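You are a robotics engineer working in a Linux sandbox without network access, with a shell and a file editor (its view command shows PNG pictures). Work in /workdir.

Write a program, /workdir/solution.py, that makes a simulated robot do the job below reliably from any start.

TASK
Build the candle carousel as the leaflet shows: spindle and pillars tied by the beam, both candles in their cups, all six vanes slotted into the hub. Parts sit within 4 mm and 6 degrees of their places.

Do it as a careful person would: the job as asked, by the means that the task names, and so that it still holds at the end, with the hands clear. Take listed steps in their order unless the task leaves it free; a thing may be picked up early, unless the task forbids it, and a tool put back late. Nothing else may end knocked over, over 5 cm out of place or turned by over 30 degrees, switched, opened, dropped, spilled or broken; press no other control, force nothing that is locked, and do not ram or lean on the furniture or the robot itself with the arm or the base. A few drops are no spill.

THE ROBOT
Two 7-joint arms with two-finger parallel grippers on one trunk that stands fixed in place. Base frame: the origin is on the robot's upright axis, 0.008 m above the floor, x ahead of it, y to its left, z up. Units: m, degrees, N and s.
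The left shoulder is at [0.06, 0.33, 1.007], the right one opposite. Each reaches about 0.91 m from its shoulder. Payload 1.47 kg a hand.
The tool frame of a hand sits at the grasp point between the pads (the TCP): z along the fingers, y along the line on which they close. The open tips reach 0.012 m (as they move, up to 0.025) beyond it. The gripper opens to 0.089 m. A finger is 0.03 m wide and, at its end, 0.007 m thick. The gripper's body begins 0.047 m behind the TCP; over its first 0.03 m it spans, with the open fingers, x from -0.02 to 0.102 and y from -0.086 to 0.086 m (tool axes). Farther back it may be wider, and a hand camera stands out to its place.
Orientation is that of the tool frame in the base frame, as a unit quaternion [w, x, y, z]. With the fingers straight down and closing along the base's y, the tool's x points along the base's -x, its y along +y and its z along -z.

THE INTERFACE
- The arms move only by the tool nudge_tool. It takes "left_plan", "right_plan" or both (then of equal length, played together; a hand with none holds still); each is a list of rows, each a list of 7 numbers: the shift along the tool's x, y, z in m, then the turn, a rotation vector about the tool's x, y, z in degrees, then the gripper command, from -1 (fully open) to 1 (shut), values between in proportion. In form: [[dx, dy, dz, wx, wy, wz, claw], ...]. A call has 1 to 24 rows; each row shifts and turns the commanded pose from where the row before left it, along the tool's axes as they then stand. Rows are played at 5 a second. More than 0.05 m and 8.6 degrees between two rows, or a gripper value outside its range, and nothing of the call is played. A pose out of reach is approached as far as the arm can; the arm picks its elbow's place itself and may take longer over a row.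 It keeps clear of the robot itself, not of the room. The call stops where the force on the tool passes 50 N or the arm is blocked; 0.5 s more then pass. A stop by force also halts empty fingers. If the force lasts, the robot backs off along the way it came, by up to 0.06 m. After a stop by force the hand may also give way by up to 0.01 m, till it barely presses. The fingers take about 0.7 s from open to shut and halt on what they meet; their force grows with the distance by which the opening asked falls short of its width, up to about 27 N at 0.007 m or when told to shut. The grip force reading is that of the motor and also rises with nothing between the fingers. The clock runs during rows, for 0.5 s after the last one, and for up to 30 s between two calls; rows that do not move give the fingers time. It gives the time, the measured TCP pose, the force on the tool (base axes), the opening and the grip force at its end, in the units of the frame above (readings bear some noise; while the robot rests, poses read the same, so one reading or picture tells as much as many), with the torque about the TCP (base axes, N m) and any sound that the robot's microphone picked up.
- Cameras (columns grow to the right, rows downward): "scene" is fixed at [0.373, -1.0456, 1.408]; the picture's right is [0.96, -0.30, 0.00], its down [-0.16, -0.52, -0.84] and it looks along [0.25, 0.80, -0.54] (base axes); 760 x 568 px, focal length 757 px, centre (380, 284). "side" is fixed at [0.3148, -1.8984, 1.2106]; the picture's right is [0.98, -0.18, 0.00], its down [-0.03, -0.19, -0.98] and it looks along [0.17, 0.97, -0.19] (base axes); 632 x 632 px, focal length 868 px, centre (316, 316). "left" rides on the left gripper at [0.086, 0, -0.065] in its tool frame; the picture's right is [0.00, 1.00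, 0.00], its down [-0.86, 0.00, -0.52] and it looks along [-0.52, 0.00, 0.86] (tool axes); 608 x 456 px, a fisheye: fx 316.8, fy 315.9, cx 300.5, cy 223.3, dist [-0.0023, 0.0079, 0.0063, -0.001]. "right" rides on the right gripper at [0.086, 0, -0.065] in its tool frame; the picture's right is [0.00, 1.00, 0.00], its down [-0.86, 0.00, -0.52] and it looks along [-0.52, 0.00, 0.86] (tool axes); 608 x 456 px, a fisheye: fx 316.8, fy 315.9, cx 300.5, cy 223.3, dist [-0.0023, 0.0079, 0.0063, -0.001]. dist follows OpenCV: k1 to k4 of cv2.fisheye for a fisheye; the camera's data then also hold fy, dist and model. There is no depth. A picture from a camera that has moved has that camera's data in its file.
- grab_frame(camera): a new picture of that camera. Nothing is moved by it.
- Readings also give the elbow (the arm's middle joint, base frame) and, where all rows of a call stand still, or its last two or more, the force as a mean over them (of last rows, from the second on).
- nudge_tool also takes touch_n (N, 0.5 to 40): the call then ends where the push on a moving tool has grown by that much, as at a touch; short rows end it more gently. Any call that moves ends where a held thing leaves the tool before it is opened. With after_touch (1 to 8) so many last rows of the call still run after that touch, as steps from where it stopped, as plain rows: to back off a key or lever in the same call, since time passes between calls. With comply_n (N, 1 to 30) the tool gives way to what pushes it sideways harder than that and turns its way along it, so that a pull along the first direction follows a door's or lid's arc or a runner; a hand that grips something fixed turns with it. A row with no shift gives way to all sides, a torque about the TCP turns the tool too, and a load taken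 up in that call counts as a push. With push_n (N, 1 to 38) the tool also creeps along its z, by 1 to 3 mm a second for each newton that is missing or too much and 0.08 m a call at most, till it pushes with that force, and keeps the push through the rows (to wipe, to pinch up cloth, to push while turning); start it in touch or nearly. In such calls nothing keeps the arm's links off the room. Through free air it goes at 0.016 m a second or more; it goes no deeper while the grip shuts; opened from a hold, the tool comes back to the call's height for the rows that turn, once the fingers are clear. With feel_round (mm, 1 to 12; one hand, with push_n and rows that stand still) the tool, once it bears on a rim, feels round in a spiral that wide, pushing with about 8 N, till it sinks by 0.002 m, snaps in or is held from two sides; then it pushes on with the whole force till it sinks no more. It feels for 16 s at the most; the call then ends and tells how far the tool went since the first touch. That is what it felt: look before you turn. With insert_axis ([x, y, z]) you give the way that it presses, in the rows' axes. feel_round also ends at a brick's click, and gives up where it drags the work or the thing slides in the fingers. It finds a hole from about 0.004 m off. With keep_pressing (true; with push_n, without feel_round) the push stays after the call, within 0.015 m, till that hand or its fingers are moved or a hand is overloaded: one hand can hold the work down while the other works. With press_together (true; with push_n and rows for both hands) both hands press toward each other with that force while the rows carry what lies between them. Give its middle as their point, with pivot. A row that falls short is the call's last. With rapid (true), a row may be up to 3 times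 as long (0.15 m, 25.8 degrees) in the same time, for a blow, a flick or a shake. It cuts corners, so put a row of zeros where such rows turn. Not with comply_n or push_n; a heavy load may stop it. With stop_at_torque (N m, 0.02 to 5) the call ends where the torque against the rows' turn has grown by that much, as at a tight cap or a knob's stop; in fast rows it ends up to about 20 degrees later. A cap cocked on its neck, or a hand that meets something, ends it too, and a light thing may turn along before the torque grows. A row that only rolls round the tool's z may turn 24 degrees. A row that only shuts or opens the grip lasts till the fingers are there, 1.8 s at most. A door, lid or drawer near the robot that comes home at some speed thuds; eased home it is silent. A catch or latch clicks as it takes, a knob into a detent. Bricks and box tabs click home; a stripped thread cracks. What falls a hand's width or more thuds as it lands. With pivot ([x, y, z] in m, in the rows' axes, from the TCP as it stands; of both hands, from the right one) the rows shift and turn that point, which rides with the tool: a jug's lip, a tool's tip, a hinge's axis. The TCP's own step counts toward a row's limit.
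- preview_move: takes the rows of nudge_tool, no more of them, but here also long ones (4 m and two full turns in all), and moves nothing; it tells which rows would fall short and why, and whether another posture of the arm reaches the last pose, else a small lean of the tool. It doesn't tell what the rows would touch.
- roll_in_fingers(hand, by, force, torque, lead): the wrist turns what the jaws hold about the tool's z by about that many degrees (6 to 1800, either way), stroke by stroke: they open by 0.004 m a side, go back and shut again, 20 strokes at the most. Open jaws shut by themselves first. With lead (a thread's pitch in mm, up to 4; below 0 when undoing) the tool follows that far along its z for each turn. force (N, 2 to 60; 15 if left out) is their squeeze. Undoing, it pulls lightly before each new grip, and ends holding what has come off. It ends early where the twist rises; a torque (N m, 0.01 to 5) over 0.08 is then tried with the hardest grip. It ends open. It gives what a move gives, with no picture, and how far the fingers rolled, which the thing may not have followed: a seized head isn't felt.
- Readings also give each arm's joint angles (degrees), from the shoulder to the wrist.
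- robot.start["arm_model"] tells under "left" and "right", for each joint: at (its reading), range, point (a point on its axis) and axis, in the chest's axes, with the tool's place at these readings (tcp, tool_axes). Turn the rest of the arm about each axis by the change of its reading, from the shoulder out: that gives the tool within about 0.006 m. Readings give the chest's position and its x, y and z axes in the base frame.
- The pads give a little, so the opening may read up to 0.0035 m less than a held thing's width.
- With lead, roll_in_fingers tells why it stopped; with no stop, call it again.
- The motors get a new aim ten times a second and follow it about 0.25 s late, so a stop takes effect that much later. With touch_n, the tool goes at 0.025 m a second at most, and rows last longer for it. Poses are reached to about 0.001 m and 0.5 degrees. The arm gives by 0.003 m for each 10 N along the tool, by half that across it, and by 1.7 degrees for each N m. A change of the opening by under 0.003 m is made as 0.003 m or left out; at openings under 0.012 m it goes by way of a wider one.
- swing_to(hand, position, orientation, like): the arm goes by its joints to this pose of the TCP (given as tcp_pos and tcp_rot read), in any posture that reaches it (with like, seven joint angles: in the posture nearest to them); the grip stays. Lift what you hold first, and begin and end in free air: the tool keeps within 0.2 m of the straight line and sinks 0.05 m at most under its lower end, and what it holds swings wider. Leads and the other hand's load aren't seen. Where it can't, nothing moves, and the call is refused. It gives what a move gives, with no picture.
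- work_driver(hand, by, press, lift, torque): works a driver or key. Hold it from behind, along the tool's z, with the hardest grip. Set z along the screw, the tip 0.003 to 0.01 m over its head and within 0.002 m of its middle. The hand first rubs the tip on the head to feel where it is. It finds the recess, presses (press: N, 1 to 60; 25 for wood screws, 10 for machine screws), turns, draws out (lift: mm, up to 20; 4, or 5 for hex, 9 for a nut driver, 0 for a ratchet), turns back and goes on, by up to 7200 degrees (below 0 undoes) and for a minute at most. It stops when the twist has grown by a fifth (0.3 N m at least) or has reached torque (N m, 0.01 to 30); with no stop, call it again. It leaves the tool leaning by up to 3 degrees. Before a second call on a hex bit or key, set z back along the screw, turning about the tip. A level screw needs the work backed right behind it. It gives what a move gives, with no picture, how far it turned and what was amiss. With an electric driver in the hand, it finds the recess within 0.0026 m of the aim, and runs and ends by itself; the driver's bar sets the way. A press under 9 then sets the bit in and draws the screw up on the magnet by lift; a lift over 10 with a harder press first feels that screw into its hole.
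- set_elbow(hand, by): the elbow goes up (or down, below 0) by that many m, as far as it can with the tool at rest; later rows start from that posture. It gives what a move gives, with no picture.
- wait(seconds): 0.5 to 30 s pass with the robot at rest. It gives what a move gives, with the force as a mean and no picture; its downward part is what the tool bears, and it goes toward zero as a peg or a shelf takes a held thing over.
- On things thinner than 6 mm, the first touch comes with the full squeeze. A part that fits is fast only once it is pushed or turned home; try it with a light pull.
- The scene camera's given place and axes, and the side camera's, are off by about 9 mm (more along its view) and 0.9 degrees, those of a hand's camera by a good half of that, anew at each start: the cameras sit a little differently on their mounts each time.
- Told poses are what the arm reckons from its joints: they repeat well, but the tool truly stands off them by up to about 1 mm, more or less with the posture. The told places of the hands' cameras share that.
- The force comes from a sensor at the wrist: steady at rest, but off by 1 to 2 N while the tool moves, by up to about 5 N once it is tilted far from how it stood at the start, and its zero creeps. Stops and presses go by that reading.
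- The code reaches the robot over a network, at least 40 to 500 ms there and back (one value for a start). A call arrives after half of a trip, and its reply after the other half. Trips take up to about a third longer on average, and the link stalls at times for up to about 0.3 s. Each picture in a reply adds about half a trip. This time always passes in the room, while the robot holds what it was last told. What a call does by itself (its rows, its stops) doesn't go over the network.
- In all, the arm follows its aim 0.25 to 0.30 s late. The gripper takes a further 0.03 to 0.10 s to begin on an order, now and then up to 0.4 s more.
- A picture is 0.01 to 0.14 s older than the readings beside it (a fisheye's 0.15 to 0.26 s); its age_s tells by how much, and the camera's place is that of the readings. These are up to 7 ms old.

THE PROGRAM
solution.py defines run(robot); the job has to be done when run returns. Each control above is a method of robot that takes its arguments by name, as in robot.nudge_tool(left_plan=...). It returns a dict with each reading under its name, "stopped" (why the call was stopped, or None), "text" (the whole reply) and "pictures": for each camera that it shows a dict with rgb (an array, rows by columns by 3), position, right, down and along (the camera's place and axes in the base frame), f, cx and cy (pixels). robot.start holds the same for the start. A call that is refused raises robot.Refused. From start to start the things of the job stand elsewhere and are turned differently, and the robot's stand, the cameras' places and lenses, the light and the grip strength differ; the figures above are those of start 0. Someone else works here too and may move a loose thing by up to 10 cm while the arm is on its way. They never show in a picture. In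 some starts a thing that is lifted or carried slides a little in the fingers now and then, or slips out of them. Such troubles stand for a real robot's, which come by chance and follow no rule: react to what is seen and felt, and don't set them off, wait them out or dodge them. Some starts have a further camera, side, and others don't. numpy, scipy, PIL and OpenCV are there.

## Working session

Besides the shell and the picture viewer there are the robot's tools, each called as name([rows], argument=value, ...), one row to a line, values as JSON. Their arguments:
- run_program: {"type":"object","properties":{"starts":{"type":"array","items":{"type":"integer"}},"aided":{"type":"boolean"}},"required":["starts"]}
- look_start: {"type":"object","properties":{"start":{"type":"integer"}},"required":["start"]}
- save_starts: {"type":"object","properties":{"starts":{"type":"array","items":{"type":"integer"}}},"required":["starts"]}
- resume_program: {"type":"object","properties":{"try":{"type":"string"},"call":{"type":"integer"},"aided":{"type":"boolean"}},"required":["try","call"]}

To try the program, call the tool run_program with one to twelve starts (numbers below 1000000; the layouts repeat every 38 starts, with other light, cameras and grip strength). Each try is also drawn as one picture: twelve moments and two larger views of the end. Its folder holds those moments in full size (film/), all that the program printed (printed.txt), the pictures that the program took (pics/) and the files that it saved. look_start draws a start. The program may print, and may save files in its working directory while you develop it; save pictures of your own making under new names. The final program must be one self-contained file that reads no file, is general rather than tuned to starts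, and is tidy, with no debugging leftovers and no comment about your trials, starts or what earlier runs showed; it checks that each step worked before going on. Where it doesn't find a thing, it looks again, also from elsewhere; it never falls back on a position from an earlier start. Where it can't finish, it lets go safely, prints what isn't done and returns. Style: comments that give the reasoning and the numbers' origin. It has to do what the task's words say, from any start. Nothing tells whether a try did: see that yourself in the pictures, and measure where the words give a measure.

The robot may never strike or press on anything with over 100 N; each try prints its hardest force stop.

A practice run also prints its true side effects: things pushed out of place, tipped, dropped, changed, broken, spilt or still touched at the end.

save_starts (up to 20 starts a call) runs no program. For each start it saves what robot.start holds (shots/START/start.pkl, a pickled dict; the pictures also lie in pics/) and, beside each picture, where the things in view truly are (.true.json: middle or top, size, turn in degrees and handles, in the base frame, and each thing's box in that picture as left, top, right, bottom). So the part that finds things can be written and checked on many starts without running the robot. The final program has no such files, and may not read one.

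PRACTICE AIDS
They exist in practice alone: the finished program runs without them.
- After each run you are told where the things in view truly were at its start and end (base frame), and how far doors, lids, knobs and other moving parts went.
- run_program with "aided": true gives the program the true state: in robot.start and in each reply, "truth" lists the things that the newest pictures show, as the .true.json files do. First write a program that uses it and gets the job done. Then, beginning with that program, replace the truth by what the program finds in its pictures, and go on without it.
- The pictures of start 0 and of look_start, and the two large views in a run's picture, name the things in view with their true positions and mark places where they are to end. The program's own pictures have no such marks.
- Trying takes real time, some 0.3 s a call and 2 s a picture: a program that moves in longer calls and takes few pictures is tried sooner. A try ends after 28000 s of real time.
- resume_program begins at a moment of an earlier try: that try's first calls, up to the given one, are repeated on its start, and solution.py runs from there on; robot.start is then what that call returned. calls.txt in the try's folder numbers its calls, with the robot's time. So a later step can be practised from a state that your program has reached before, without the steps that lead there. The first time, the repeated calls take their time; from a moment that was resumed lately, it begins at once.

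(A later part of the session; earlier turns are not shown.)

run_program(starts=[134,135,136,137,138,139,140,141,142,143,144,145])

```text
start 134: the program ran to its end; ended at 1257 s after 659 calls; force stops 0; side effects: none; picture: runs/038_start134/film.png
truly, at the start (base frame, m): carousel base middle [0.43, 0.109, 0.756], turned 114.0 degrees; carousel spindle middle [0.741, 0.339, 0.837], turned 80.0 degrees; carousel pillar middle [0.68, 0.262, 0.83], turned -16.0 degrees; carousel candle middle [0.655, 0.176, 0.778], turned -16.0 degrees; carousel pillar middle [0.667, 0.219, 0.83], turned -16.0 degrees; carousel candle middle [0.642, 0.132, 0.778], turned -16.0 degrees; carousel beam middle [0.433, 0.346, 0.743], turned -117.0 degrees; carousel hub middle [0.439, -0.191, 0.748], turned 81.0 degrees; carousel vane middle [0.493, -0.094, 0.744], turned -165.0 degrees; carousel vane middle [0.618, -0.193, 0.755], turned -174.0 degrees; carousel vane middle [0.622, -0.239, 0.755], turned -174.0 degrees; carousel vane middle [0.446, -0.284, 0.744], turned -169.0 degrees; carousel vane middle [0.512, -0.344, 0.744], turned -149.0 degrees; carousel vane middle [0.472, -0.469, 0.744], turned 162.0 degrees; carousel parts block middle [0.675, 0.248, 0.748], turned -106.0 degrees
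truly, at the end (base frame, m): carousel base middle [0.43, 0.109, 0.756], turned 114.0 degrees; carousel spindle middle [0.431, 0.109, 0.857], turned -48.0 degrees; carousel pillar middle [0.403, 0.171, 0.841], turned -7.0 degrees; carousel candle middle [0.365, 0.08, 0.793], turned -157.0 degrees; carousel pillar middle [0.458, 0.047, 0.841], turned -22.0 degrees; carousel candle middle [0.495, 0.138, 0.793], turned 83.0 degrees; carousel beam middle [0.431, 0.109, 0.917], turned -66.0 degrees; carousel hub middle [0.432, 0.109, 0.952], turned -8.0 degrees; carousel vane middle [0.495, 0.1, 0.954], turned -8.0 degrees; carousel vane middle [0.409, 0.167, 0.955], turned 112.0 degrees; carousel vane middle [0.394, 0.059, 0.955], turned -128.0 degrees; carousel vane middle [0.37, 0.118, 0.955], turned 172.0 degrees; carousel vane middle [0.456, 0.05, 0.955], turned -68.0 degrees; carousel vane middle [0.471, 0.158, 0.955], turned 52.0 degrees
The carousel is built.

start 135: the program ran to its end; ended at 1136 s after 620 calls; force stops 0; side effects: none; picture: runs/038_start135/film.png
truly, at the start (base frame, m): carousel base middle [0.486, 0.064, 0.75], turned 172.0 degrees; carousel spindle middle [0.501, 0.509, 0.819], turned 143.0 degrees; carousel pillar middle [0.596, 0.391, 0.824], turned 3.0 degrees; carousel candle middle [0.6, 0.302, 0.772], turned 3.0 degrees; carousel pillar middle [0.598, 0.347, 0.824], turned 3.0 degrees; carousel candle middle [0.602, 0.257, 0.772], turned 3.0 degrees; carousel beam middle [0.413, 0.283, 0.738], turned 138.0 degrees; carousel hub middle [0.405, -0.125, 0.742], turned 27.0 degrees; carousel vane middle [0.578, -0.102, 0.749], turned 177.0 degrees; carousel vane middle [0.576, -0.148, 0.749],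 turned 177.0 degrees; carousel vane middle [0.574, -0.194, 0.749], turned 177.0 degrees; carousel vane middle [0.571, -0.24, 0.749], turned 177.0 degrees; carousel vane middle [0.569, -0.286, 0.749], turned 177.0 degrees; carousel vane middle [0.505, -0.396, 0.738], turned -107.0 degrees; vane rail middle [0.629, -0.22, 0.744], turned 177.0 degrees; carousel parts block middle [0.596, 0.376, 0.743], turned -87.0 degrees
truly, at the end (base frame, m): carousel base middle [0.486, 0.064, 0.75], turned 172.0 degrees; carousel spindle middle [0.487, 0.065, 0.851], turned -34.0 degrees; carousel pillar middle [0.553, 0.054, 0.835], turned -36.0 degrees; carousel candle middle [0.475, -0.006, 0.787], turned -170.0 degrees; carousel pillar middle [0.419, 0.074, 0.835], turned -6.0 degrees; carousel candle middle [0.496, 0.134, 0.787], turned -36.0 degrees; carousel beam middle [0.486, 0.065, 0.912], turned 172.0 degrees; carousel hub middle [0.487, 0.065, 0.946], turned -68.0 degrees; carousel vane middle [0.449, 0.016, 0.95], turned -128.0 degrees; carousel vane middle [0.464, 0.124, 0.949], turned 112.0 degrees; carousel vane middle [0.511, 0.007, 0.949], turned -68.0 degrees; carousel vane middle [0.526, 0.115, 0.949], turned 52.0 degrees; carousel vane middle [0.425, 0.074, 0.949], turned 172.0 degrees; carousel vane middle [0.55, 0.057, 0.949], turned -8.0 degrees
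hub 1 of 1: the hub is not where it was
The carousel is built.

start 136: the program ran to its end; ended at 1581 s after 703 calls; force stops 0; side effects: none; picture: runs/038_start136/film.png
truly, at the start (base frame, m): carousel base middle [0.627, -0.093, 0.754], turned -97.0 degrees; carousel spindle middle [0.528, 0.423, 0.835], turned -57.0 degrees; carousel pillar middle [0.714, 0.202, 0.828], turned 18.0 degrees; carousel candle middle [0.742, 0.116, 0.776], turned 18.0 degrees; carousel pillar middle [0.728, 0.159, 0.828], turned 18.0 degrees; carousel candle middle [0.756, 0.074, 0.776], turned 18.0 degrees; carousel beam middle [0.528, 0.165, 0.742], turned 49.0 degrees; carousel hub middle [0.434, -0.255, 0.746], turned -15.0 degrees; carousel vane middle [0.677, -0.261, 0.753], turned 162.0 degrees; carousel vane middle [0.663, -0.304, 0.753], turned 162.0 degrees; carousel vane middle [0.649, -0.348, 0.753], turned 162.0 degrees; carousel vane middle [0.634, -0.392, 0.753], turned 162.0 degrees; carousel vane middle [0.516, -0.408, 0.742], turned 147.0 degrees; carousel vane middle [0.416, -0.589, 0.742], turned -146.0 degrees; vane rail middle [0.696, -0.388, 0.748], turned 162.0 degrees; carousel parts block middle [0.718, 0.188, 0.747], turned -72.0 degrees
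truly, at the end (base frame, m): carousel base middle [0.627, -0.093, 0.754], turned -97.0 degrees; carousel spindle middle [0.626, -0.093, 0.855], turned -153.0 degrees; carousel pillar middle [0.636, -0.025, 0.839], turned 70.0 degrees; carousel candle middle [0.697, -0.102, 0.791], turned 115.0 degrees; carousel pillar middle [0.618, -0.16, 0.839], turned 100.0 degrees; carousel candle middle [0.557, -0.084, 0.791], turned -4.0 degrees; carousel beam middle [0.627, -0.093, 0.916], turned -97.0 degrees; carousel hub middle [0.626, -0.093, 0.95], turned 142.0 degrees; carousel vane middle [0.577, -0.054, 0.953], turned 142.0 degrees; carousel vane middle [0.685, -0.07, 0.953], turned 22.0 degrees; carousel vane middle [0.567, -0.116, 0.953], turned -158.0 degrees; carousel vane middle [0.635, -0.031, 0.953], turned 82.0 degrees; carousel vane middle [0.675, -0.132, 0.953], turned -38.0 degrees; carousel vane middle [0.617, -0.155, 0.953], turned -98.0 degrees
The carousel is built.

start 137: the program ran to its end; ended at 1549 s after 863 calls; force stops 0; side effects: none; picture: runs/038_start137/film.png
truly, at the start (base frame, m): carousel base middle [0.642, -0.041, 0.763], turned -2.0 degrees; carousel spindle middle [0.545, 0.395, 0.832], turned 97.0 degrees; carousel pillar middle [0.643, 0.322, 0.837], turned 9.0 degrees; carousel candle middle [0.658, 0.233, 0.785], turned 9.0 degrees; carousel pillar middle [0.651, 0.277, 0.837], turned 9.0 degrees; carousel candle middle [0.665, 0.189, 0.785], turned 9.0 degrees; carousel beam middle [0.426, 0.299, 0.75], turned 122.0 degrees; carousel hub middle [0.419, 0.01, 0.755], turned 85.0 degrees; carousel vane middle [0.433, -0.091, 0.751], turned 136.0 degrees; carousel vane middle [0.56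, -0.246, 0.762], turned -171.0 degrees; carousel vane middle [0.567, -0.291, 0.762], turned -171.0 degrees; carousel vane middle [0.574, -0.336, 0.762], turned -171.0 degrees; carousel vane middle [0.581, -0.382, 0.762], turned -171.0 degrees; carousel vane middle [0.439, -0.43, 0.751], turned 97.0 degrees; vane rail middle [0.627, -0.305, 0.757], turned -171.0 degrees; carousel parts block middle [0.646, 0.307, 0.755], turned -81.0 degrees
truly, at the end (base frame, m): carousel base middle [0.642, -0.041, 0.763], turned -1.0 degrees; carousel spindle middle [0.642, -0.041, 0.864], turned 46.0 degrees; carousel pillar middle [0.574, -0.04, 0.848], turned -19.0 degrees; carousel candle middle [0.644, 0.03, 0.8], turned -8.0 degrees; carousel pillar middle [0.71, -0.043, 0.848], turned -168.0 degrees; carousel candle middle [0.641, -0.112, 0.8], turned -25.0 degrees; carousel beam middle [0.643, -0.042, 0.924], turned -1.0 degrees; carousel hub middle [0.642, -0.041, 0.959], turned 178.0 degrees; carousel vane middle [0.608, -0.094, 0.962], turned -122.0 degrees; carousel vane middle [0.705, -0.043, 0.962], turned -2.0 degrees; carousel vane middle [0.612, 0.014, 0.962], turned 118.0 degrees; carousel vane middle [0.675, 0.012, 0.962], turned 58.0 degrees; carousel vane middle [0.672, -0.096, 0.962], turned -62.0 degrees; carousel vane middle [0.579, -0.039, 0.962], turned 178.0 degrees
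The carousel is built.

start 138: the program ran to its end; ended at 2375 s after 1093 calls; force stops 0; side effects: cc rail tipped; cc rail on the floor; cc vane1 on the floor; cc vane2 on the floor; cc vane3 on the floor; cc vane5 on the floor; picture: runs/038_start138/film.png
truly, at the start (base frame, m): carousel base middle [0.682, 0.046, 0.762], turned -178.0 degrees; carousel spindle middle [0.782, 0.402, 0.843], turned -137.0 degrees; carousel pillar middle [0.678, 0.376, 0.836], turned 2.0 degrees; carousel candle middle [0.68, 0.286, 0.784], turned 2.0 degrees; carousel pillar middle [0.679, 0.331, 0.836], turned 2.0 degrees; carousel candle middle [0.681, 0.241, 0.784], turned 2.0 degrees; carousel beam middle [0.514, 0.404, 0.749], turned -45.0 degrees; carousel hub middle [0.498, -0.137, 0.754], turned -49.0 degrees; carousel vane middle [0.778, -0.142, 0.761], turned 163.0 degrees; carousel vane middle [0.764, -0.186, 0.761], turned 163.0 degrees; carousel vane middle [0.751, -0.229, 0.761], turned 163.0 degrees; carousel vane middle [0.737, -0.273, 0.761], turned 163.0 degrees; carousel vane middle [0.582, -0.294, 0.75], turned 72.0 degrees; carousel vane middle [0.71, -0.361, 0.761], turned 163.0 degrees
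truly, at the end (base frame, m): carousel base middle [0.682, 0.045, 0.762], turned -179.0 degrees; carousel spindle middle [0.681, 0.045, 0.863], turned -151.0 degrees; carousel pillar middle [0.75, 0.047, 0.847], turned 3.0 degrees; carousel candle middle [0.68, 0.116, 0.799], turned -26.0 degrees; carousel pillar middle [0.614, 0.044, 0.847], turned -27.0 degrees; carousel candle middle [0.684, -0.026, 0.799], turned 63.0 degrees; carousel beam middle [0.682, 0.045, 0.923], turned 1.0 degrees; carousel hub middle [0.681, 0.045, 0.958], turned 64.0 degrees; carousel vane middle [0.653, -0.011, 0.96], turned -116.0 degrees; carousel vane middle [0.209, -0.218, 0.013], turned 41.0 degrees; carousel vane middle [0.147, -0.205, 0.01], turned 111.0 degrees; carousel vane middle [0.205, -0.209, 0.03], turned 98.0 degrees; carousel vane middle [0.645, 0.097, 0.959], turned 124.0 degrees; carousel vane middle [0.29, -0.184, 0.01], turned 102.0 degrees
vane 1 of 6: the arm fell short
vane 3 of 6: no loose vane was found
vane 3 of 6: no loose vane was found
vane 3 of 6: no loose vane was found
vane 3 of 6: no loose vane was found
vane 3 of 6: no loose vane was found
vane 3 of 6: no loose vane was found
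vane 3 of 6: no loose vane was found
vane 3 of 6: no loose vane was found
Not done: vane 3 of 6, vane 4 of 6, vane 5 of 6, vane 6 of 6, turning two vanes over the beam.

start 139: the program ran to its end; ended at 1370 s after 700 calls; force stops 0; side effects: none; picture: runs/038_start139/film.png
truly, at the start (base frame, m): carousel base middle [0.539, -0.033, 0.758], turned 180.0 degrees; carousel spindle middle [0.752, 0.396, 0.839], turned 134.0 degrees; carousel pillar middle [0.593, 0.258, 0.832], turned 10.0 degrees; carousel candle middle [0.609, 0.17, 0.78], turned 10.0 degrees; carousel pillar middle [0.601, 0.214, 0.832], turned 10.0 degrees; carousel candle middle [0.617, 0.125, 0.78], turned 10.0 degrees; carousel beam middle [0.41, 0.179, 0.745], turned 10.0 degrees; carousel hub middle [0.435, -0.308, 0.75], turned -147.0 degrees; carousel vane middle [0.58, -0.208, 0.757], turned -175.0 degrees; carousel vane middle [0.584, -0.254, 0.757], turned -175.0 degrees; carousel vane middle [0.588, -0.3, 0.757], turned -175.0 degrees; carousel vane middle [0.592, -0.421, 0.746], turned -87.0 degrees; carousel vane middle [0.448, -0.406, 0.746], turned 151.0 degrees; carousel vane middle [0.493, -0.556, 0.746], turned -147.0 degrees; carousel parts block middle [0.595, 0.244, 0.75], turned -80.0 degrees; vane rail middle [0.647, -0.318, 0.752], turned -175.0 degrees
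truly, at the end (base frame, m): carousel base middle [0.539, -0.033, 0.758], turned 180.0 degrees; carousel spindle middle [0.539, -0.033, 0.859], turned 92.0 degrees; carousel pillar middle [0.471, -0.033, 0.843], turned -20.0 degrees; carousel candle middle [0.539, 0.038, 0.795], turned -5.0 degrees; carousel pillar middle [0.607, -0.033, 0.843], turned 41.0 degrees; carousel candle middle [0.539, -0.104, 0.795], turned 100.0 degrees; carousel beam middle [0.539, -0.033, 0.919], turned 0.0 degrees; carousel hub middle [0.539, -0.033, 0.954], turned -62.0 degrees; carousel vane middle [0.507, -0.087, 0.957], turned -122.0 degrees; carousel vane middle [0.51, 0.022, 0.957], turned 118.0 degrees; carousel vane middle [0.602, -0.035, 0.957], turned -2.0 degrees; carousel vane middle [0.572, 0.02, 0.957], turned 58.0 degrees; carousel vane middle [0.476, -0.032, 0.957], turned 178.0 degrees; carousel vane middle [0.57, -0.089, 0.957], turned -62.0 degrees
hub 1 of 1: the hub slipped out of the right hand
The carousel is built.

start 140: the program ran to its end; ended at 1246 s after 603 calls; force stops 0; side effects: none; picture: runs/038_start140/film.png
truly, at the start (base frame, m): carousel base middle [0.441, 0.043, 0.766], turned -126.0 degrees; carousel spindle middle [0.736, 0.445, 0.847], turned 75.0 degrees; carousel pillar middle [0.71, 0.186, 0.84], turned -18.0 degrees; carousel candle middle [0.683, 0.101, 0.788], turned -18.0 degrees; carousel pillar middle [0.697, 0.144, 0.84], turned -18.0 degrees; carousel candle middle [0.669, 0.058, 0.788], turned -18.0 degrees; carousel beam middle [0.576, 0.332, 0.753], turned 108.0 degrees; carousel hub middle [0.496, -0.259, 0.758], turned 35.0 degrees; carousel vane middle [0.626, -0.198, 0.765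], turned 167.0 degrees; carousel vane middle [0.616, -0.242, 0.765], turned 167.0 degrees; carousel vane middle [0.605, -0.287, 0.765], turned 167.0 degrees; carousel vane middle [0.595, -0.332, 0.765], turned 167.0 degrees; carousel vane middle [0.585, -0.377, 0.765], turned 167.0 degrees; carousel vane middle [0.44, -0.478, 0.754], turned -4.0 degrees; vane rail middle [0.656, -0.323, 0.76], turned 167.0 degrees
truly, at the end (base frame, m): carousel base middle [0.441, 0.043, 0.766], turned -126.0 degrees; carousel spindle middle [0.441, 0.043, 0.867], turned 24.0 degrees; carousel pillar middle [0.401, -0.012, 0.851], turned 36.0 degrees; carousel candle middle [0.499, 0.001, 0.803], turned 95.0 degrees; carousel pillar middle [0.481, 0.098, 0.851], turned -128.0 degrees; carousel candle middle [0.384, 0.085, 0.803], turned -9.0 degrees; carousel beam middle [0.441, 0.042, 0.927], turned 54.0 degrees; carousel hub middle [0.44, 0.042, 0.962], turned 54.0 degrees; carousel vane middle [0.503, 0.035, 0.965], turned -6.0 degrees; carousel vane middle [0.403, -0.008, 0.965], turned -126.0 degrees; carousel vane middle [0.478, 0.093, 0.966], turned 54.0 degrees; carousel vane middle [0.378, 0.049, 0.965], turned 173.0 degrees; carousel vane middle [0.465, -0.016, 0.965], turned -66.0 degrees; carousel vane middle [0.416, 0.1, 0.965], turned 113.0 degrees
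The carousel is built.

start 141: the program ran to its end; ended at 1317 s after 798 calls; force stops 0; side effects: none; picture: runs/038_start141/film.png
truly, at the start (base frame, m): carousel base middle [0.641, -0.176, 0.751], turned -101.0 degrees; carousel spindle middle [0.924, 0.109, 0.832], turned -130.0 degrees; carousel pillar middle [0.718, 0.184, 0.825], turned -5.0 degrees; carousel candle middle [0.71, 0.095, 0.773], turned -5.0 degrees; carousel pillar middle [0.714, 0.139, 0.825], turned -5.0 degrees; carousel candle middle [0.705, 0.05, 0.773], turned -5.0 degrees; carousel beam middle [0.581, 0.169, 0.738], turned 116.0 degrees; carousel hub middle [0.444, -0.325, 0.743], turned -122.0 degrees; carousel vane middle [0.533, -0.367, 0.739], turned -84.0 degrees; carousel vane middle [0.672, -0.36, 0.75], turned 159.0 degrees; carousel vane middle [0.655, -0.403, 0.75], turned 159.0 degrees; carousel vane middle [0.639, -0.447, 0.75], turned 159.0 degrees; carousel vane middle [0.623, -0.49, 0.75], turned 159.0 degrees; carousel vane middle [0.607, -0.533, 0.75], turned 159.0 degrees; vane rail middle [0.701, -0.445, 0.745], turned 159.0 degrees; candle carousel leaflet middle [0.921, -0.329, 0.864], turned -88.0 degrees
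truly, at the end (base frame, m): carousel base middle [0.641, -0.176, 0.751], turned -101.0 degrees; carousel spindle middle [0.641, -0.176, 0.852], turned 123.0 degrees; carousel pillar middle [0.654, -0.11, 0.836], turned 38.0 degrees; carousel candle middle [0.571, -0.163, 0.788], turned -31.0 degrees; carousel pillar middle [0.627, -0.243, 0.836], turned -34.0 degrees; carousel candle middle [0.711, -0.19, 0.788], turned 27.0 degrees; carousel beam middle [0.641, -0.177, 0.912], turned -101.0 degrees; carousel hub middle [0.642, -0.176, 0.947], turned -161.0 degrees; carousel vane middle [0.594, -0.134, 0.95], turned 139.0 degrees; carousel vane middle [0.629, -0.237, 0.95], turned -101.0 degrees; carousel vane middle [0.701, -0.156, 0.95], turned 19.0 degrees; carousel vane middle [0.654, -0.114, 0.95], turned 79.0 degrees; carousel vane middle [0.689, -0.217, 0.95], turned -41.0 degrees; carousel vane middle [0.582, -0.196, 0.95], turned -161.0 degrees
The carousel is built.

start 142: the program ran to its end; ended at 1456 s after 736 calls; force stops 0; side effects: none; picture: runs/038_start142/film.png
truly, at the start (base frame, m): carousel base middle [0.725, 0.111, 0.769], turned 166.0 degrees; carousel spindle middle [0.552, 0.579, 0.85], turned 138.0 degrees; carousel pillar middle [0.742, 0.407, 0.843], turned -1.0 degrees; carousel candle middle [0.741, 0.317, 0.791], turned -1.0 degrees; carousel pillar middle [0.742, 0.362, 0.843], turned -1.0 degrees; carousel candle middle [0.74, 0.272, 0.791], turned -1.0 degrees; carousel beam middle [0.573, 0.3, 0.756], turned -14.0 degrees; carousel hub middle [0.532, -0.179, 0.761], turned -172.0 degrees; carousel vane middle [0.661, -0.051, 0.768], turned 180.0 degrees; carousel vane middle [0.795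, -0.158, 0.756], turned -101.0 degrees; carousel vane middle [0.661, -0.143, 0.768], turned 180.0 degrees; carousel vane middle [0.661, -0.189, 0.768], turned 180.0 degrees; carousel vane middle [0.661, -0.235, 0.768], turned 180.0 degrees; carousel vane middle [0.681, -0.394, 0.756], turned -167.0 degrees
truly, at the end (base frame, m): carousel base middle [0.725, 0.112, 0.769], turned 166.0 degrees; carousel spindle middle [0.726, 0.112, 0.87], turned 96.0 degrees; carousel pillar middle [0.659, 0.128, 0.854], turned -15.0 degrees; carousel candle middle [0.708, 0.042, 0.806], turned 0.0 degrees; carousel pillar middle [0.791, 0.095, 0.854], turned -90.0 degrees; carousel candle middle [0.743, 0.181, 0.806], turned 60.0 degrees; carousel beam middle [0.725, 0.112, 0.93], turned -14.0 degrees; carousel hub middle [0.726, 0.112, 0.965], turned -74.0 degrees; carousel vane middle [0.787, 0.097, 0.967], turned -14.0 degrees; carousel vane middle [0.682, 0.067, 0.968], turned -134.0 degrees; carousel vane middle [0.665, 0.127, 0.968], turned 166.0 degrees; carousel vane middle [0.77, 0.157, 0.967], turned 46.0 degrees; carousel vane middle [0.743, 0.051, 0.968], turned -74.0 degrees; carousel vane middle [0.709, 0.173, 0.968], turned 106.0 degrees
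The carousel is built.

start 143: the program ran to its end; ended at 1113 s after 627 calls; force stops 0; side effects: none; picture: runs/038_start143/film.png
truly, at the start (base frame, m): carousel base middle [0.472, 0.069, 0.757], turned -22.0 degrees; carousel spindle middle [0.552, 0.477, 0.826], turned 103.0 degrees; carousel pillar middle [0.695, 0.385, 0.831], turned 22.0 degrees; carousel candle middle [0.729, 0.302, 0.779], turned 22.0 degrees; carousel pillar middle [0.712, 0.344, 0.831], turned 22.0 degrees; carousel candle middle [0.746, 0.26, 0.779], turned 22.0 degrees; carousel beam middle [0.465, 0.314, 0.745], turned -171.0 degrees; carousel hub middle [0.497, -0.134, 0.749], turned 123.0 degrees; carousel vane middle [0.706, -0.089, 0.756], turned -175.0 degrees; carousel vane middle [0.71, -0.135, 0.756], turned -175.0 degrees; carousel vane middle [0.713, -0.181, 0.756], turned -175.0 degrees; carousel vane middle [0.717, -0.227, 0.756], turned -175.0 degrees; carousel vane middle [0.7, -0.368, 0.745], turned -65.0 degrees; carousel vane middle [0.517, -0.36, 0.745], turned 23.0 degrees; carousel parts block middle [0.701, 0.371, 0.75], turned -68.0 degrees
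truly, at the end (base frame, m): carousel base middle [0.471, 0.069, 0.757], turned -22.0 degrees; carousel spindle middle [0.471, 0.069, 0.858], turned -44.0 degrees; carousel pillar middle [0.534, 0.043, 0.842], turned -30.0 degrees; carousel candle middle [0.498, 0.135, 0.794], turned -59.0 degrees; carousel pillar middle [0.409, 0.095, 0.842], turned 74.0 degrees; carousel candle middle [0.444, 0.004, 0.794], turned -150.0 degrees; carousel beam middle [0.472, 0.069, 0.919], turned 158.0 degrees; carousel hub middle [0.471, 0.07, 0.953], turned -143.0 degrees; carousel vane middle [0.463, 0.132, 0.956], turned 97.0 degrees; carousel vane middle [0.521, 0.108, 0.956], turned 37.0 degrees; carousel vane middle [0.421, 0.032, 0.956], turned -143.0 degrees; carousel vane middle [0.529, 0.045, 0.957], turned -23.0 degrees; carousel vane middle [0.479, 0.007, 0.957], turned -83.0 degrees; carousel vane middle [0.413, 0.094, 0.956], turned 157.0 degrees
The carousel is built.

start 144: the program ran to its end; ended at 1175 s after 643 calls; force stops 0; side effects: none; picture: runs/038_start144/film.png
truly, at the start (base frame, m): carousel base middle [0.686, -0.128, 0.753], turned 8.0 degrees; carousel spindle middle [0.66, 0.341, 0.834], turned -85.0 degrees; carousel pillar middle [0.738, 0.225, 0.827], turned 13.0 degrees; carousel candle middle [0.759, 0.138, 0.775], turned 13.0 degrees; carousel pillar middle [0.749, 0.182, 0.827], turned 13.0 degrees; carousel candle middle [0.769, 0.094, 0.775], turned 13.0 degrees; carousel beam middle [0.612, 0.118, 0.74], turned -87.0 degrees; carousel hub middle [0.539, -0.292, 0.745], turned 85.0 degrees; carousel vane middle [0.71, -0.282, 0.752], turned 174.0 degrees; carousel vane middle [0.705, -0.328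, 0.752], turned 174.0 degrees; carousel vane middle [0.699, -0.374, 0.752], turned 174.0 degrees; carousel vane middle [0.694, -0.42, 0.752], turned 174.0 degrees; carousel vane middle [0.689, -0.465, 0.752], turned 174.0 degrees; carousel vane middle [0.551, -0.522, 0.741], turned -151.0 degrees; carousel parts block middle [0.742, 0.211, 0.745], turned -77.0 degrees
truly, at the end (base frame, m): carousel base middle [0.686, -0.128, 0.753], turned 8.0 degrees; carousel spindle middle [0.686, -0.127, 0.854], turned -145.0 degrees; carousel pillar middle [0.619, -0.137, 0.838], turned -9.0 degrees; carousel candle middle [0.676, -0.057, 0.79], turned -9.0 degrees; carousel pillar middle [0.753, -0.118, 0.838], turned 66.0 degrees; carousel candle middle [0.695, -0.198, 0.79], turned 81.0 degrees; carousel beam middle [0.686, -0.127, 0.914], turned -172.0 degrees; carousel hub middle [0.686, -0.126, 0.949], turned -110.0 degrees; carousel vane middle [0.665, -0.185, 0.953], turned -110.0 degrees; carousel vane middle [0.624, -0.136, 0.953], turned -170.0 degrees; carousel vane middle [0.708, -0.067, 0.951], turned 70.0 degrees; carousel vane middle [0.727, -0.174, 0.952], turned -50.0 degrees; carousel vane middle [0.749, -0.115, 0.952], turned 10.0 degrees; carousel vane middle [0.646, -0.077, 0.952], turned 130.0 degrees
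The carousel is built.

start 145: the program ran to its end; ended at 1535 s after 772 calls; force stops 0; side effects: none; picture: runs/038_start145/film.png
truly, at the start (base frame, m): carousel base middle [0.635, -0.145, 0.749], turned -163.0 degrees; carousel spindle middle [0.808, 0.135, 0.83], turned -130.0 degrees; carousel pillar middle [0.633, 0.18, 0.823], turned -2.0 degrees; carousel candle middle [0.63, 0.09, 0.771], turned -2.0 degrees; carousel pillar middle [0.631, 0.135, 0.823], turned -2.0 degrees; carousel candle middle [0.628, 0.045, 0.771], turned -2.0 degrees; carousel beam middle [0.467, 0.039, 0.737], turned 9.0 degrees; carousel hub middle [0.416, -0.141, 0.741], turned 68.0 degrees; carousel vane middle [0.654, -0.335, 0.749], turned 169.0 degrees; carousel vane middle [0.424, -0.272, 0.737], turned -134.0 degrees; carousel vane middle [0.637, -0.425, 0.749], turned 169.0 degrees; carousel vane middle [0.628, -0.47, 0.749], turned 169.0 degrees; carousel vane middle [0.619, -0.515, 0.749], turned 169.0 degrees; carousel vane middle [0.494, -0.572, 0.737], turned 95.0 degrees; carousel parts block middle [0.632, 0.165, 0.742], turned -92.0 degrees
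truly, at the end (base frame, m): carousel base middle [0.634, -0.145, 0.749], turned -163.0 degrees; carousel spindle middle [0.634, -0.145, 0.85], turned 166.0 degrees; carousel pillar middle [0.569, -0.165, 0.834], turned -29.0 degrees; carousel candle middle [0.613, -0.077, 0.786], turned -15.0 degrees; carousel pillar middle [0.699, -0.125, 0.834], turned -149.0 degrees; carousel candle middle [0.655, -0.213, 0.786], turned 60.0 degrees; carousel beam middle [0.635, -0.145, 0.911], turned 17.0 degrees; carousel hub middle [0.634, -0.145, 0.945], turned 15.0 degrees; carousel vane middle [0.679, -0.189, 0.949], turned -45.0 degrees; carousel vane middle [0.573, -0.162, 0.949], turned -165.0 degrees; carousel vane middle [0.618, -0.206, 0.949], turned -105.0 degrees; carousel vane middle [0.589, -0.101, 0.949], turned 135.0 degrees; carousel vane middle [0.695, -0.129, 0.949], turned 15.0 degrees; carousel vane middle [0.65, -0.084, 0.949], turned 75.0 degrees
beam 1 of 1: the beam is not where it was
The carousel is built.
```

```bash
cd /workdir && ls runs/038_start138 runs/038_start138/film; cat runs/038_start138/printed.txt | head -3; ls runs/038_start138/pics | wc -l; cat runs/038_start138/pics/$(ls runs/038_start138/pics | grep json | sed -n 100p); python - <<'E'
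import glob,json,os,numpy as np
fs=sorted(glob.glob('runs/038_start138/pics/*.json'),key=lambda p:int(os.path.basename(p).split('_')[0]))
calls=[l.split() for l in open('runs/038_start138/calls.txt')]
g=[c for c in calls if c[-1]=='grab_frame']
fs=[f for f in fs if not os.path.basename(f).startswith('000')]
print(len(g),len(fs))
for c,f in list(zip(g,fs))[55:100]:
    j=json.load(open(f)); print(c[:2],os.path.basename(f),np.round(np.array(j['position'])*1e3),np.round(j['along'],2))
E
```

```text
runs/038_start138:
calls.txt
film
film.png
pics
printed.txt
solution.py

runs/038_start138/film:
00_0s.png
01_68s.png
02_120s.png
03_191s.png
04_300s.png
05_475s.png
06_797s.png
07_1003s.png
08_1234s.png
09_1570s.png
10_1957s.png
11_2375s.png
vane 1 of 6: the arm fell short
vane 3 of 6: no loose vane was found
vane 3 of 6: no loose vane was found
502
{"position": [0.741, 0.0457, 1.0888], "right": [0.0186, -0.9998, 0.0016], "down": [-0.9807, -0.0179, 0.1945], "along": [-0.1944, -0.0052, -0.9809], "f": 316.8, "cx": 300.5, "cy": 223.3, "fy": 315.9, "dist": [-0.0023, 0.0079, 0.0063, -0.001], "model": "fisheye", "age_s": 0.173}247 247
['267', '498.0'] 307_left.json [ 741.   46. 1089.] [-0.19 -0.01 -0.98]
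['271', '505.1'] 312_left.json [ 742.   47. 1064.] [-0.19 -0.01 -0.98]
['272', '505.4'] 313_right.json [ 782. -133.  972.] [-0.74  0.67 -0.09]
['279', '517.2'] 320_right.json [ 501. -131.  961.] [0.83 0.53 0.13]
['285', '528.9'] 326_right.json [ 805. -175.  949.] [-0.49  0.86 -0.09]
['287', '530.5'] 329_left.json [ 742.   47. 1064.] [-0.19 -0.01 -0.98]
['292', '539.1'] 334_left.json [ 741.   46. 1035.] [-0.19  0.   -0.98]
['293', '539.4'] 335_right.json [ 805. -175.  949.] [-0.49  0.86 -0.09]
['297', '544.8'] 339_left.json [ 722.   45. 1086.] [-0.19  0.01 -0.98]
['298', '545.2'] 340_right.json [ 805. -175.  949.] [-0.49  0.86 -0.09]
['305', '559.3'] 348_left.json [ 467. -164.  912.] [ 0.14  0.12 -0.98]
['315', '581.9'] 358_right.json [ 632. -152.  972.] [ 0.04  0.95 -0.3 ]
['323', '595.6'] 367_right.json [437. 109. 989.] [ 0.84 -0.54 -0.08]
['325', '597.1'] 369_left.json [ 734.   18. 1088.] [-0.17  0.09 -0.98]
['330', '605.4'] 374_left.json [ 733.   16. 1063.] [-0.16  0.09 -0.98]
['331', '605.7'] 375_right.json [437. 109. 989.] [ 0.84 -0.54 -0.08]
['335', '611.8'] 379_left.json [ 716.   25. 1115.] [-0.16  0.09 -0.98]
['336', '612.1'] 380_right.json [437. 109. 989.] [ 0.84 -0.54 -0.08]
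['343', '634.2'] 388_right.json [ 791. -146.  935.] [ 0.11 -0.04 -0.99]
['355', '658.9'] 400_left.json [ 698.  182. 1065.] [-0.18 -0.65 -0.74]
['361', '669.6'] 407_left.json [ 453.  168. 1059.] [ 0.94 -0.19 -0.28]
['363', '671.2'] 409_right.json [ 674.   45. 1129.] [ 0.05 -0.   -1.  ]
['375', '691.9'] 421_left.json [ 445.  474. 1191.] [-0.09  0.05 -0.99]
['379', '698.6'] 426_left.json [ 685.  254. 1202.] [ 0.15  0.03 -0.99]
['383', '703.8'] 430_left.json [ 394.    9. 1199.] [ 0.06 -0.02 -1.  ]
['388', '711.7'] 435_right.json [ 444. -474. 1194.] [-0.09 -0.05 -0.99]
['392', '718.2'] 439_right.json [ 683. -255. 1203.] [ 0.15 -0.03 -0.99]
['396', '724.2'] 443_right.json [ 391.   -9. 1201.] [ 0.06  0.02 -1.  ]
['401', '741.2'] 449_left.json [ 536.  599. 1202.] [ 0.1  -0.12 -0.99]
['405', '746.8'] 453_left.json [ 743.  119. 1194.] [-0.05  0.02 -1.  ]
['410', '754.5'] 458_right.json [ 536. -602. 1203.] [ 0.1   0.12 -0.99]
['414', '759.9'] 462_right.json [ 741. -121. 1196.] [-0.05 -0.02 -1.  ]
['419', '798.2'] 468_left.json [ 678.  436. 1197.] [ 0.01 -0.   -1.  ]
['422', '801.5'] 471_left.json [ 648.   16. 1196.] [-0.01  0.01 -1.  ]
['425', '805.8'] 474_left.json [ 431.  200. 1204.] [ 0.29 -0.   -0.96]
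['430', '812.6'] 479_right.json [ 677. -436. 1199.] [ 0.01  0.   -1.  ]
['433', '816.0'] 482_right.json [ 648.  -18. 1198.] [-0.01 -0.02 -1.  ]
['436', '820.4'] 485_right.json [ 429. -200. 1206.] [ 0.29 -0.   -0.96]
['445', '869.1'] 495_left.json [711. 183. 991.] [-0.54 -0.84 -0.08]
['451', '880.5'] 501_left.json [515.  70. 990.] [ 1.    0.05 -0.08]
['453', '882.1'] 503_right.json [ 674.   37. 1111.] [ 0.05  0.04 -1.  ]
['458', '890.5'] 508_left.json [515.  70. 990.] [ 1.    0.05 -0.08]
['459', '890.8'] 509_right.json [ 672.   31. 1093.] [ 0.07  0.09 -0.99]
['463', '896.1'] 513_left.json [515.  70. 990.] [ 1.    0.05 -0.08]
['464', '896.4'] 514_right.json [ 655.    2. 1136.] [ 0.07  0.09 -0.99]
```

View /workdir/runs/038_start138/film.png

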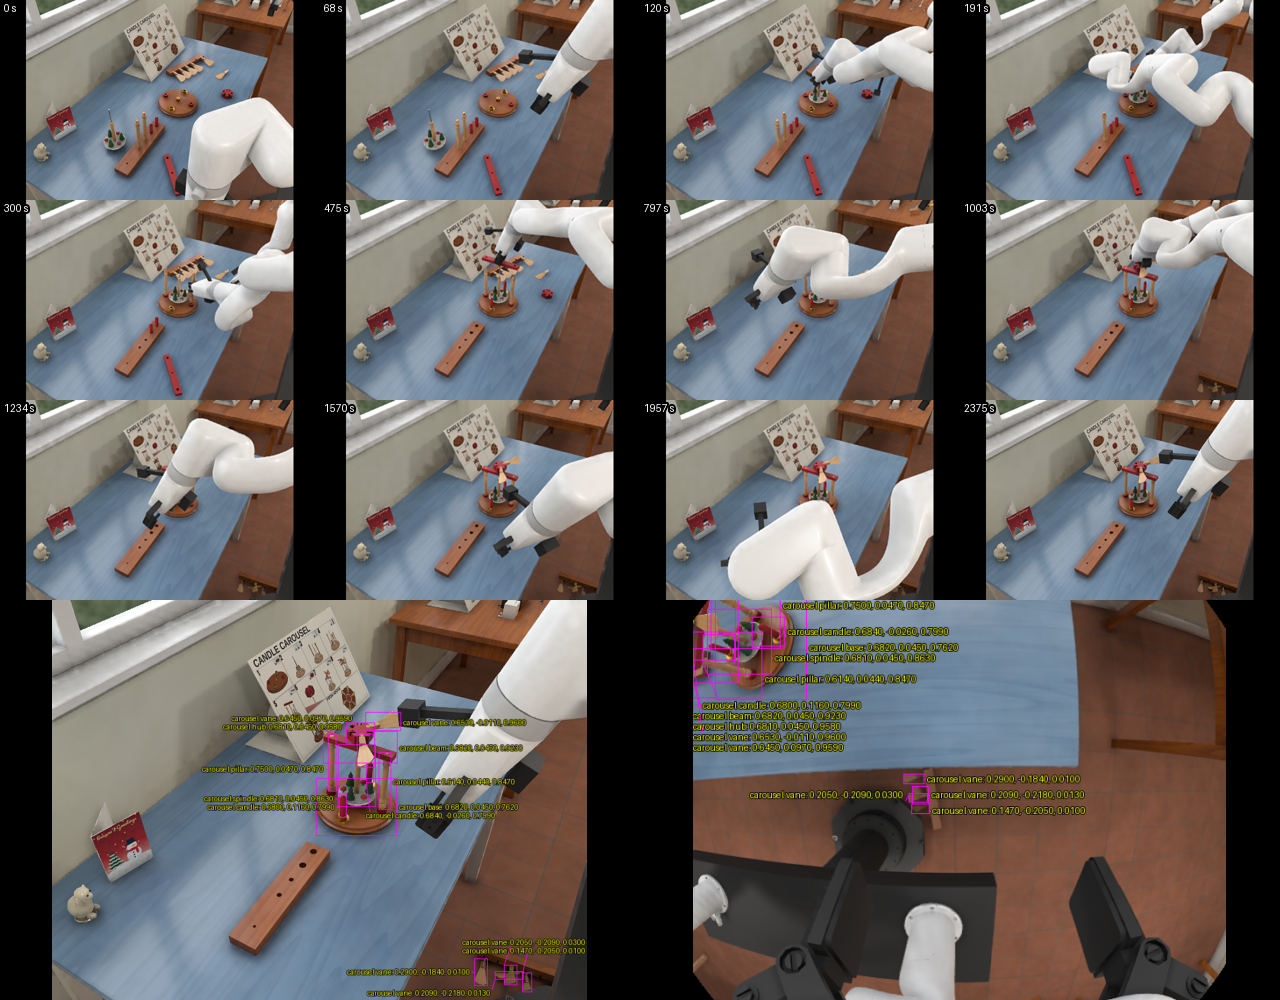

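```bash
cd /workdir && sed -n 336,376p runs/038_start138/calls.txt | xargs; python - <<'E'
import cv2,numpy as np
d='runs/038_start138/pics/'
ims=[cv2.imread(d+n+'.png') for n in ('388_right','400_left','407_left','409_right','430_left','435_right','439_right','443_right','462_right')]
cv2.imwrite('m.jpg',np.vstack([np.hstack(ims[i:i+3]) for i in (0,3,6)]))
E
```

```text
336 612.1 s grab_frame 337 625.8 s swing_to 338 627.5 s swing_to 339 628.7 s nudge_tool 340 631.1 s swing_to 341 632.8 s swing_to 342 634.0 s wait 343 634.2 s grab_frame 344 637.9 s nudge_tool 345 639.1 s nudge_tool 346 641.7 s nudge_tool 347 643.6 s swing_to 348 645.5 s swing_to 349 648.0 s nudge_tool 350 650.2 s nudge_tool 351 651.6 s nudge_tool 352 655.5 s swing_to 353 657.4 s swing_to 354 658.6 s wait 355 658.9 s grab_frame 356 662.2 s swing_to 357 663.9 s swing_to 358 665.7 s swing_to 359 668.2 s swing_to 360 669.4 s wait 361 669.6 s grab_frame 362 671.0 s wait 363 671.2 s grab_frame 364 674.2 s nudge_tool 365 676.2 s nudge_tool 366 677.9 s swing_to 367 679.5 s swing_to 368 681.1 s swing_to 369 682.7 s swing_to 370 684.5 s swing_to 371 686.9 s swing_to 372 688.3 s nudge_tool 373 690.5 s swing_to 374 691.7 s wait 375 691.9 s grab_frame 376 695.0 s swing_to
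```

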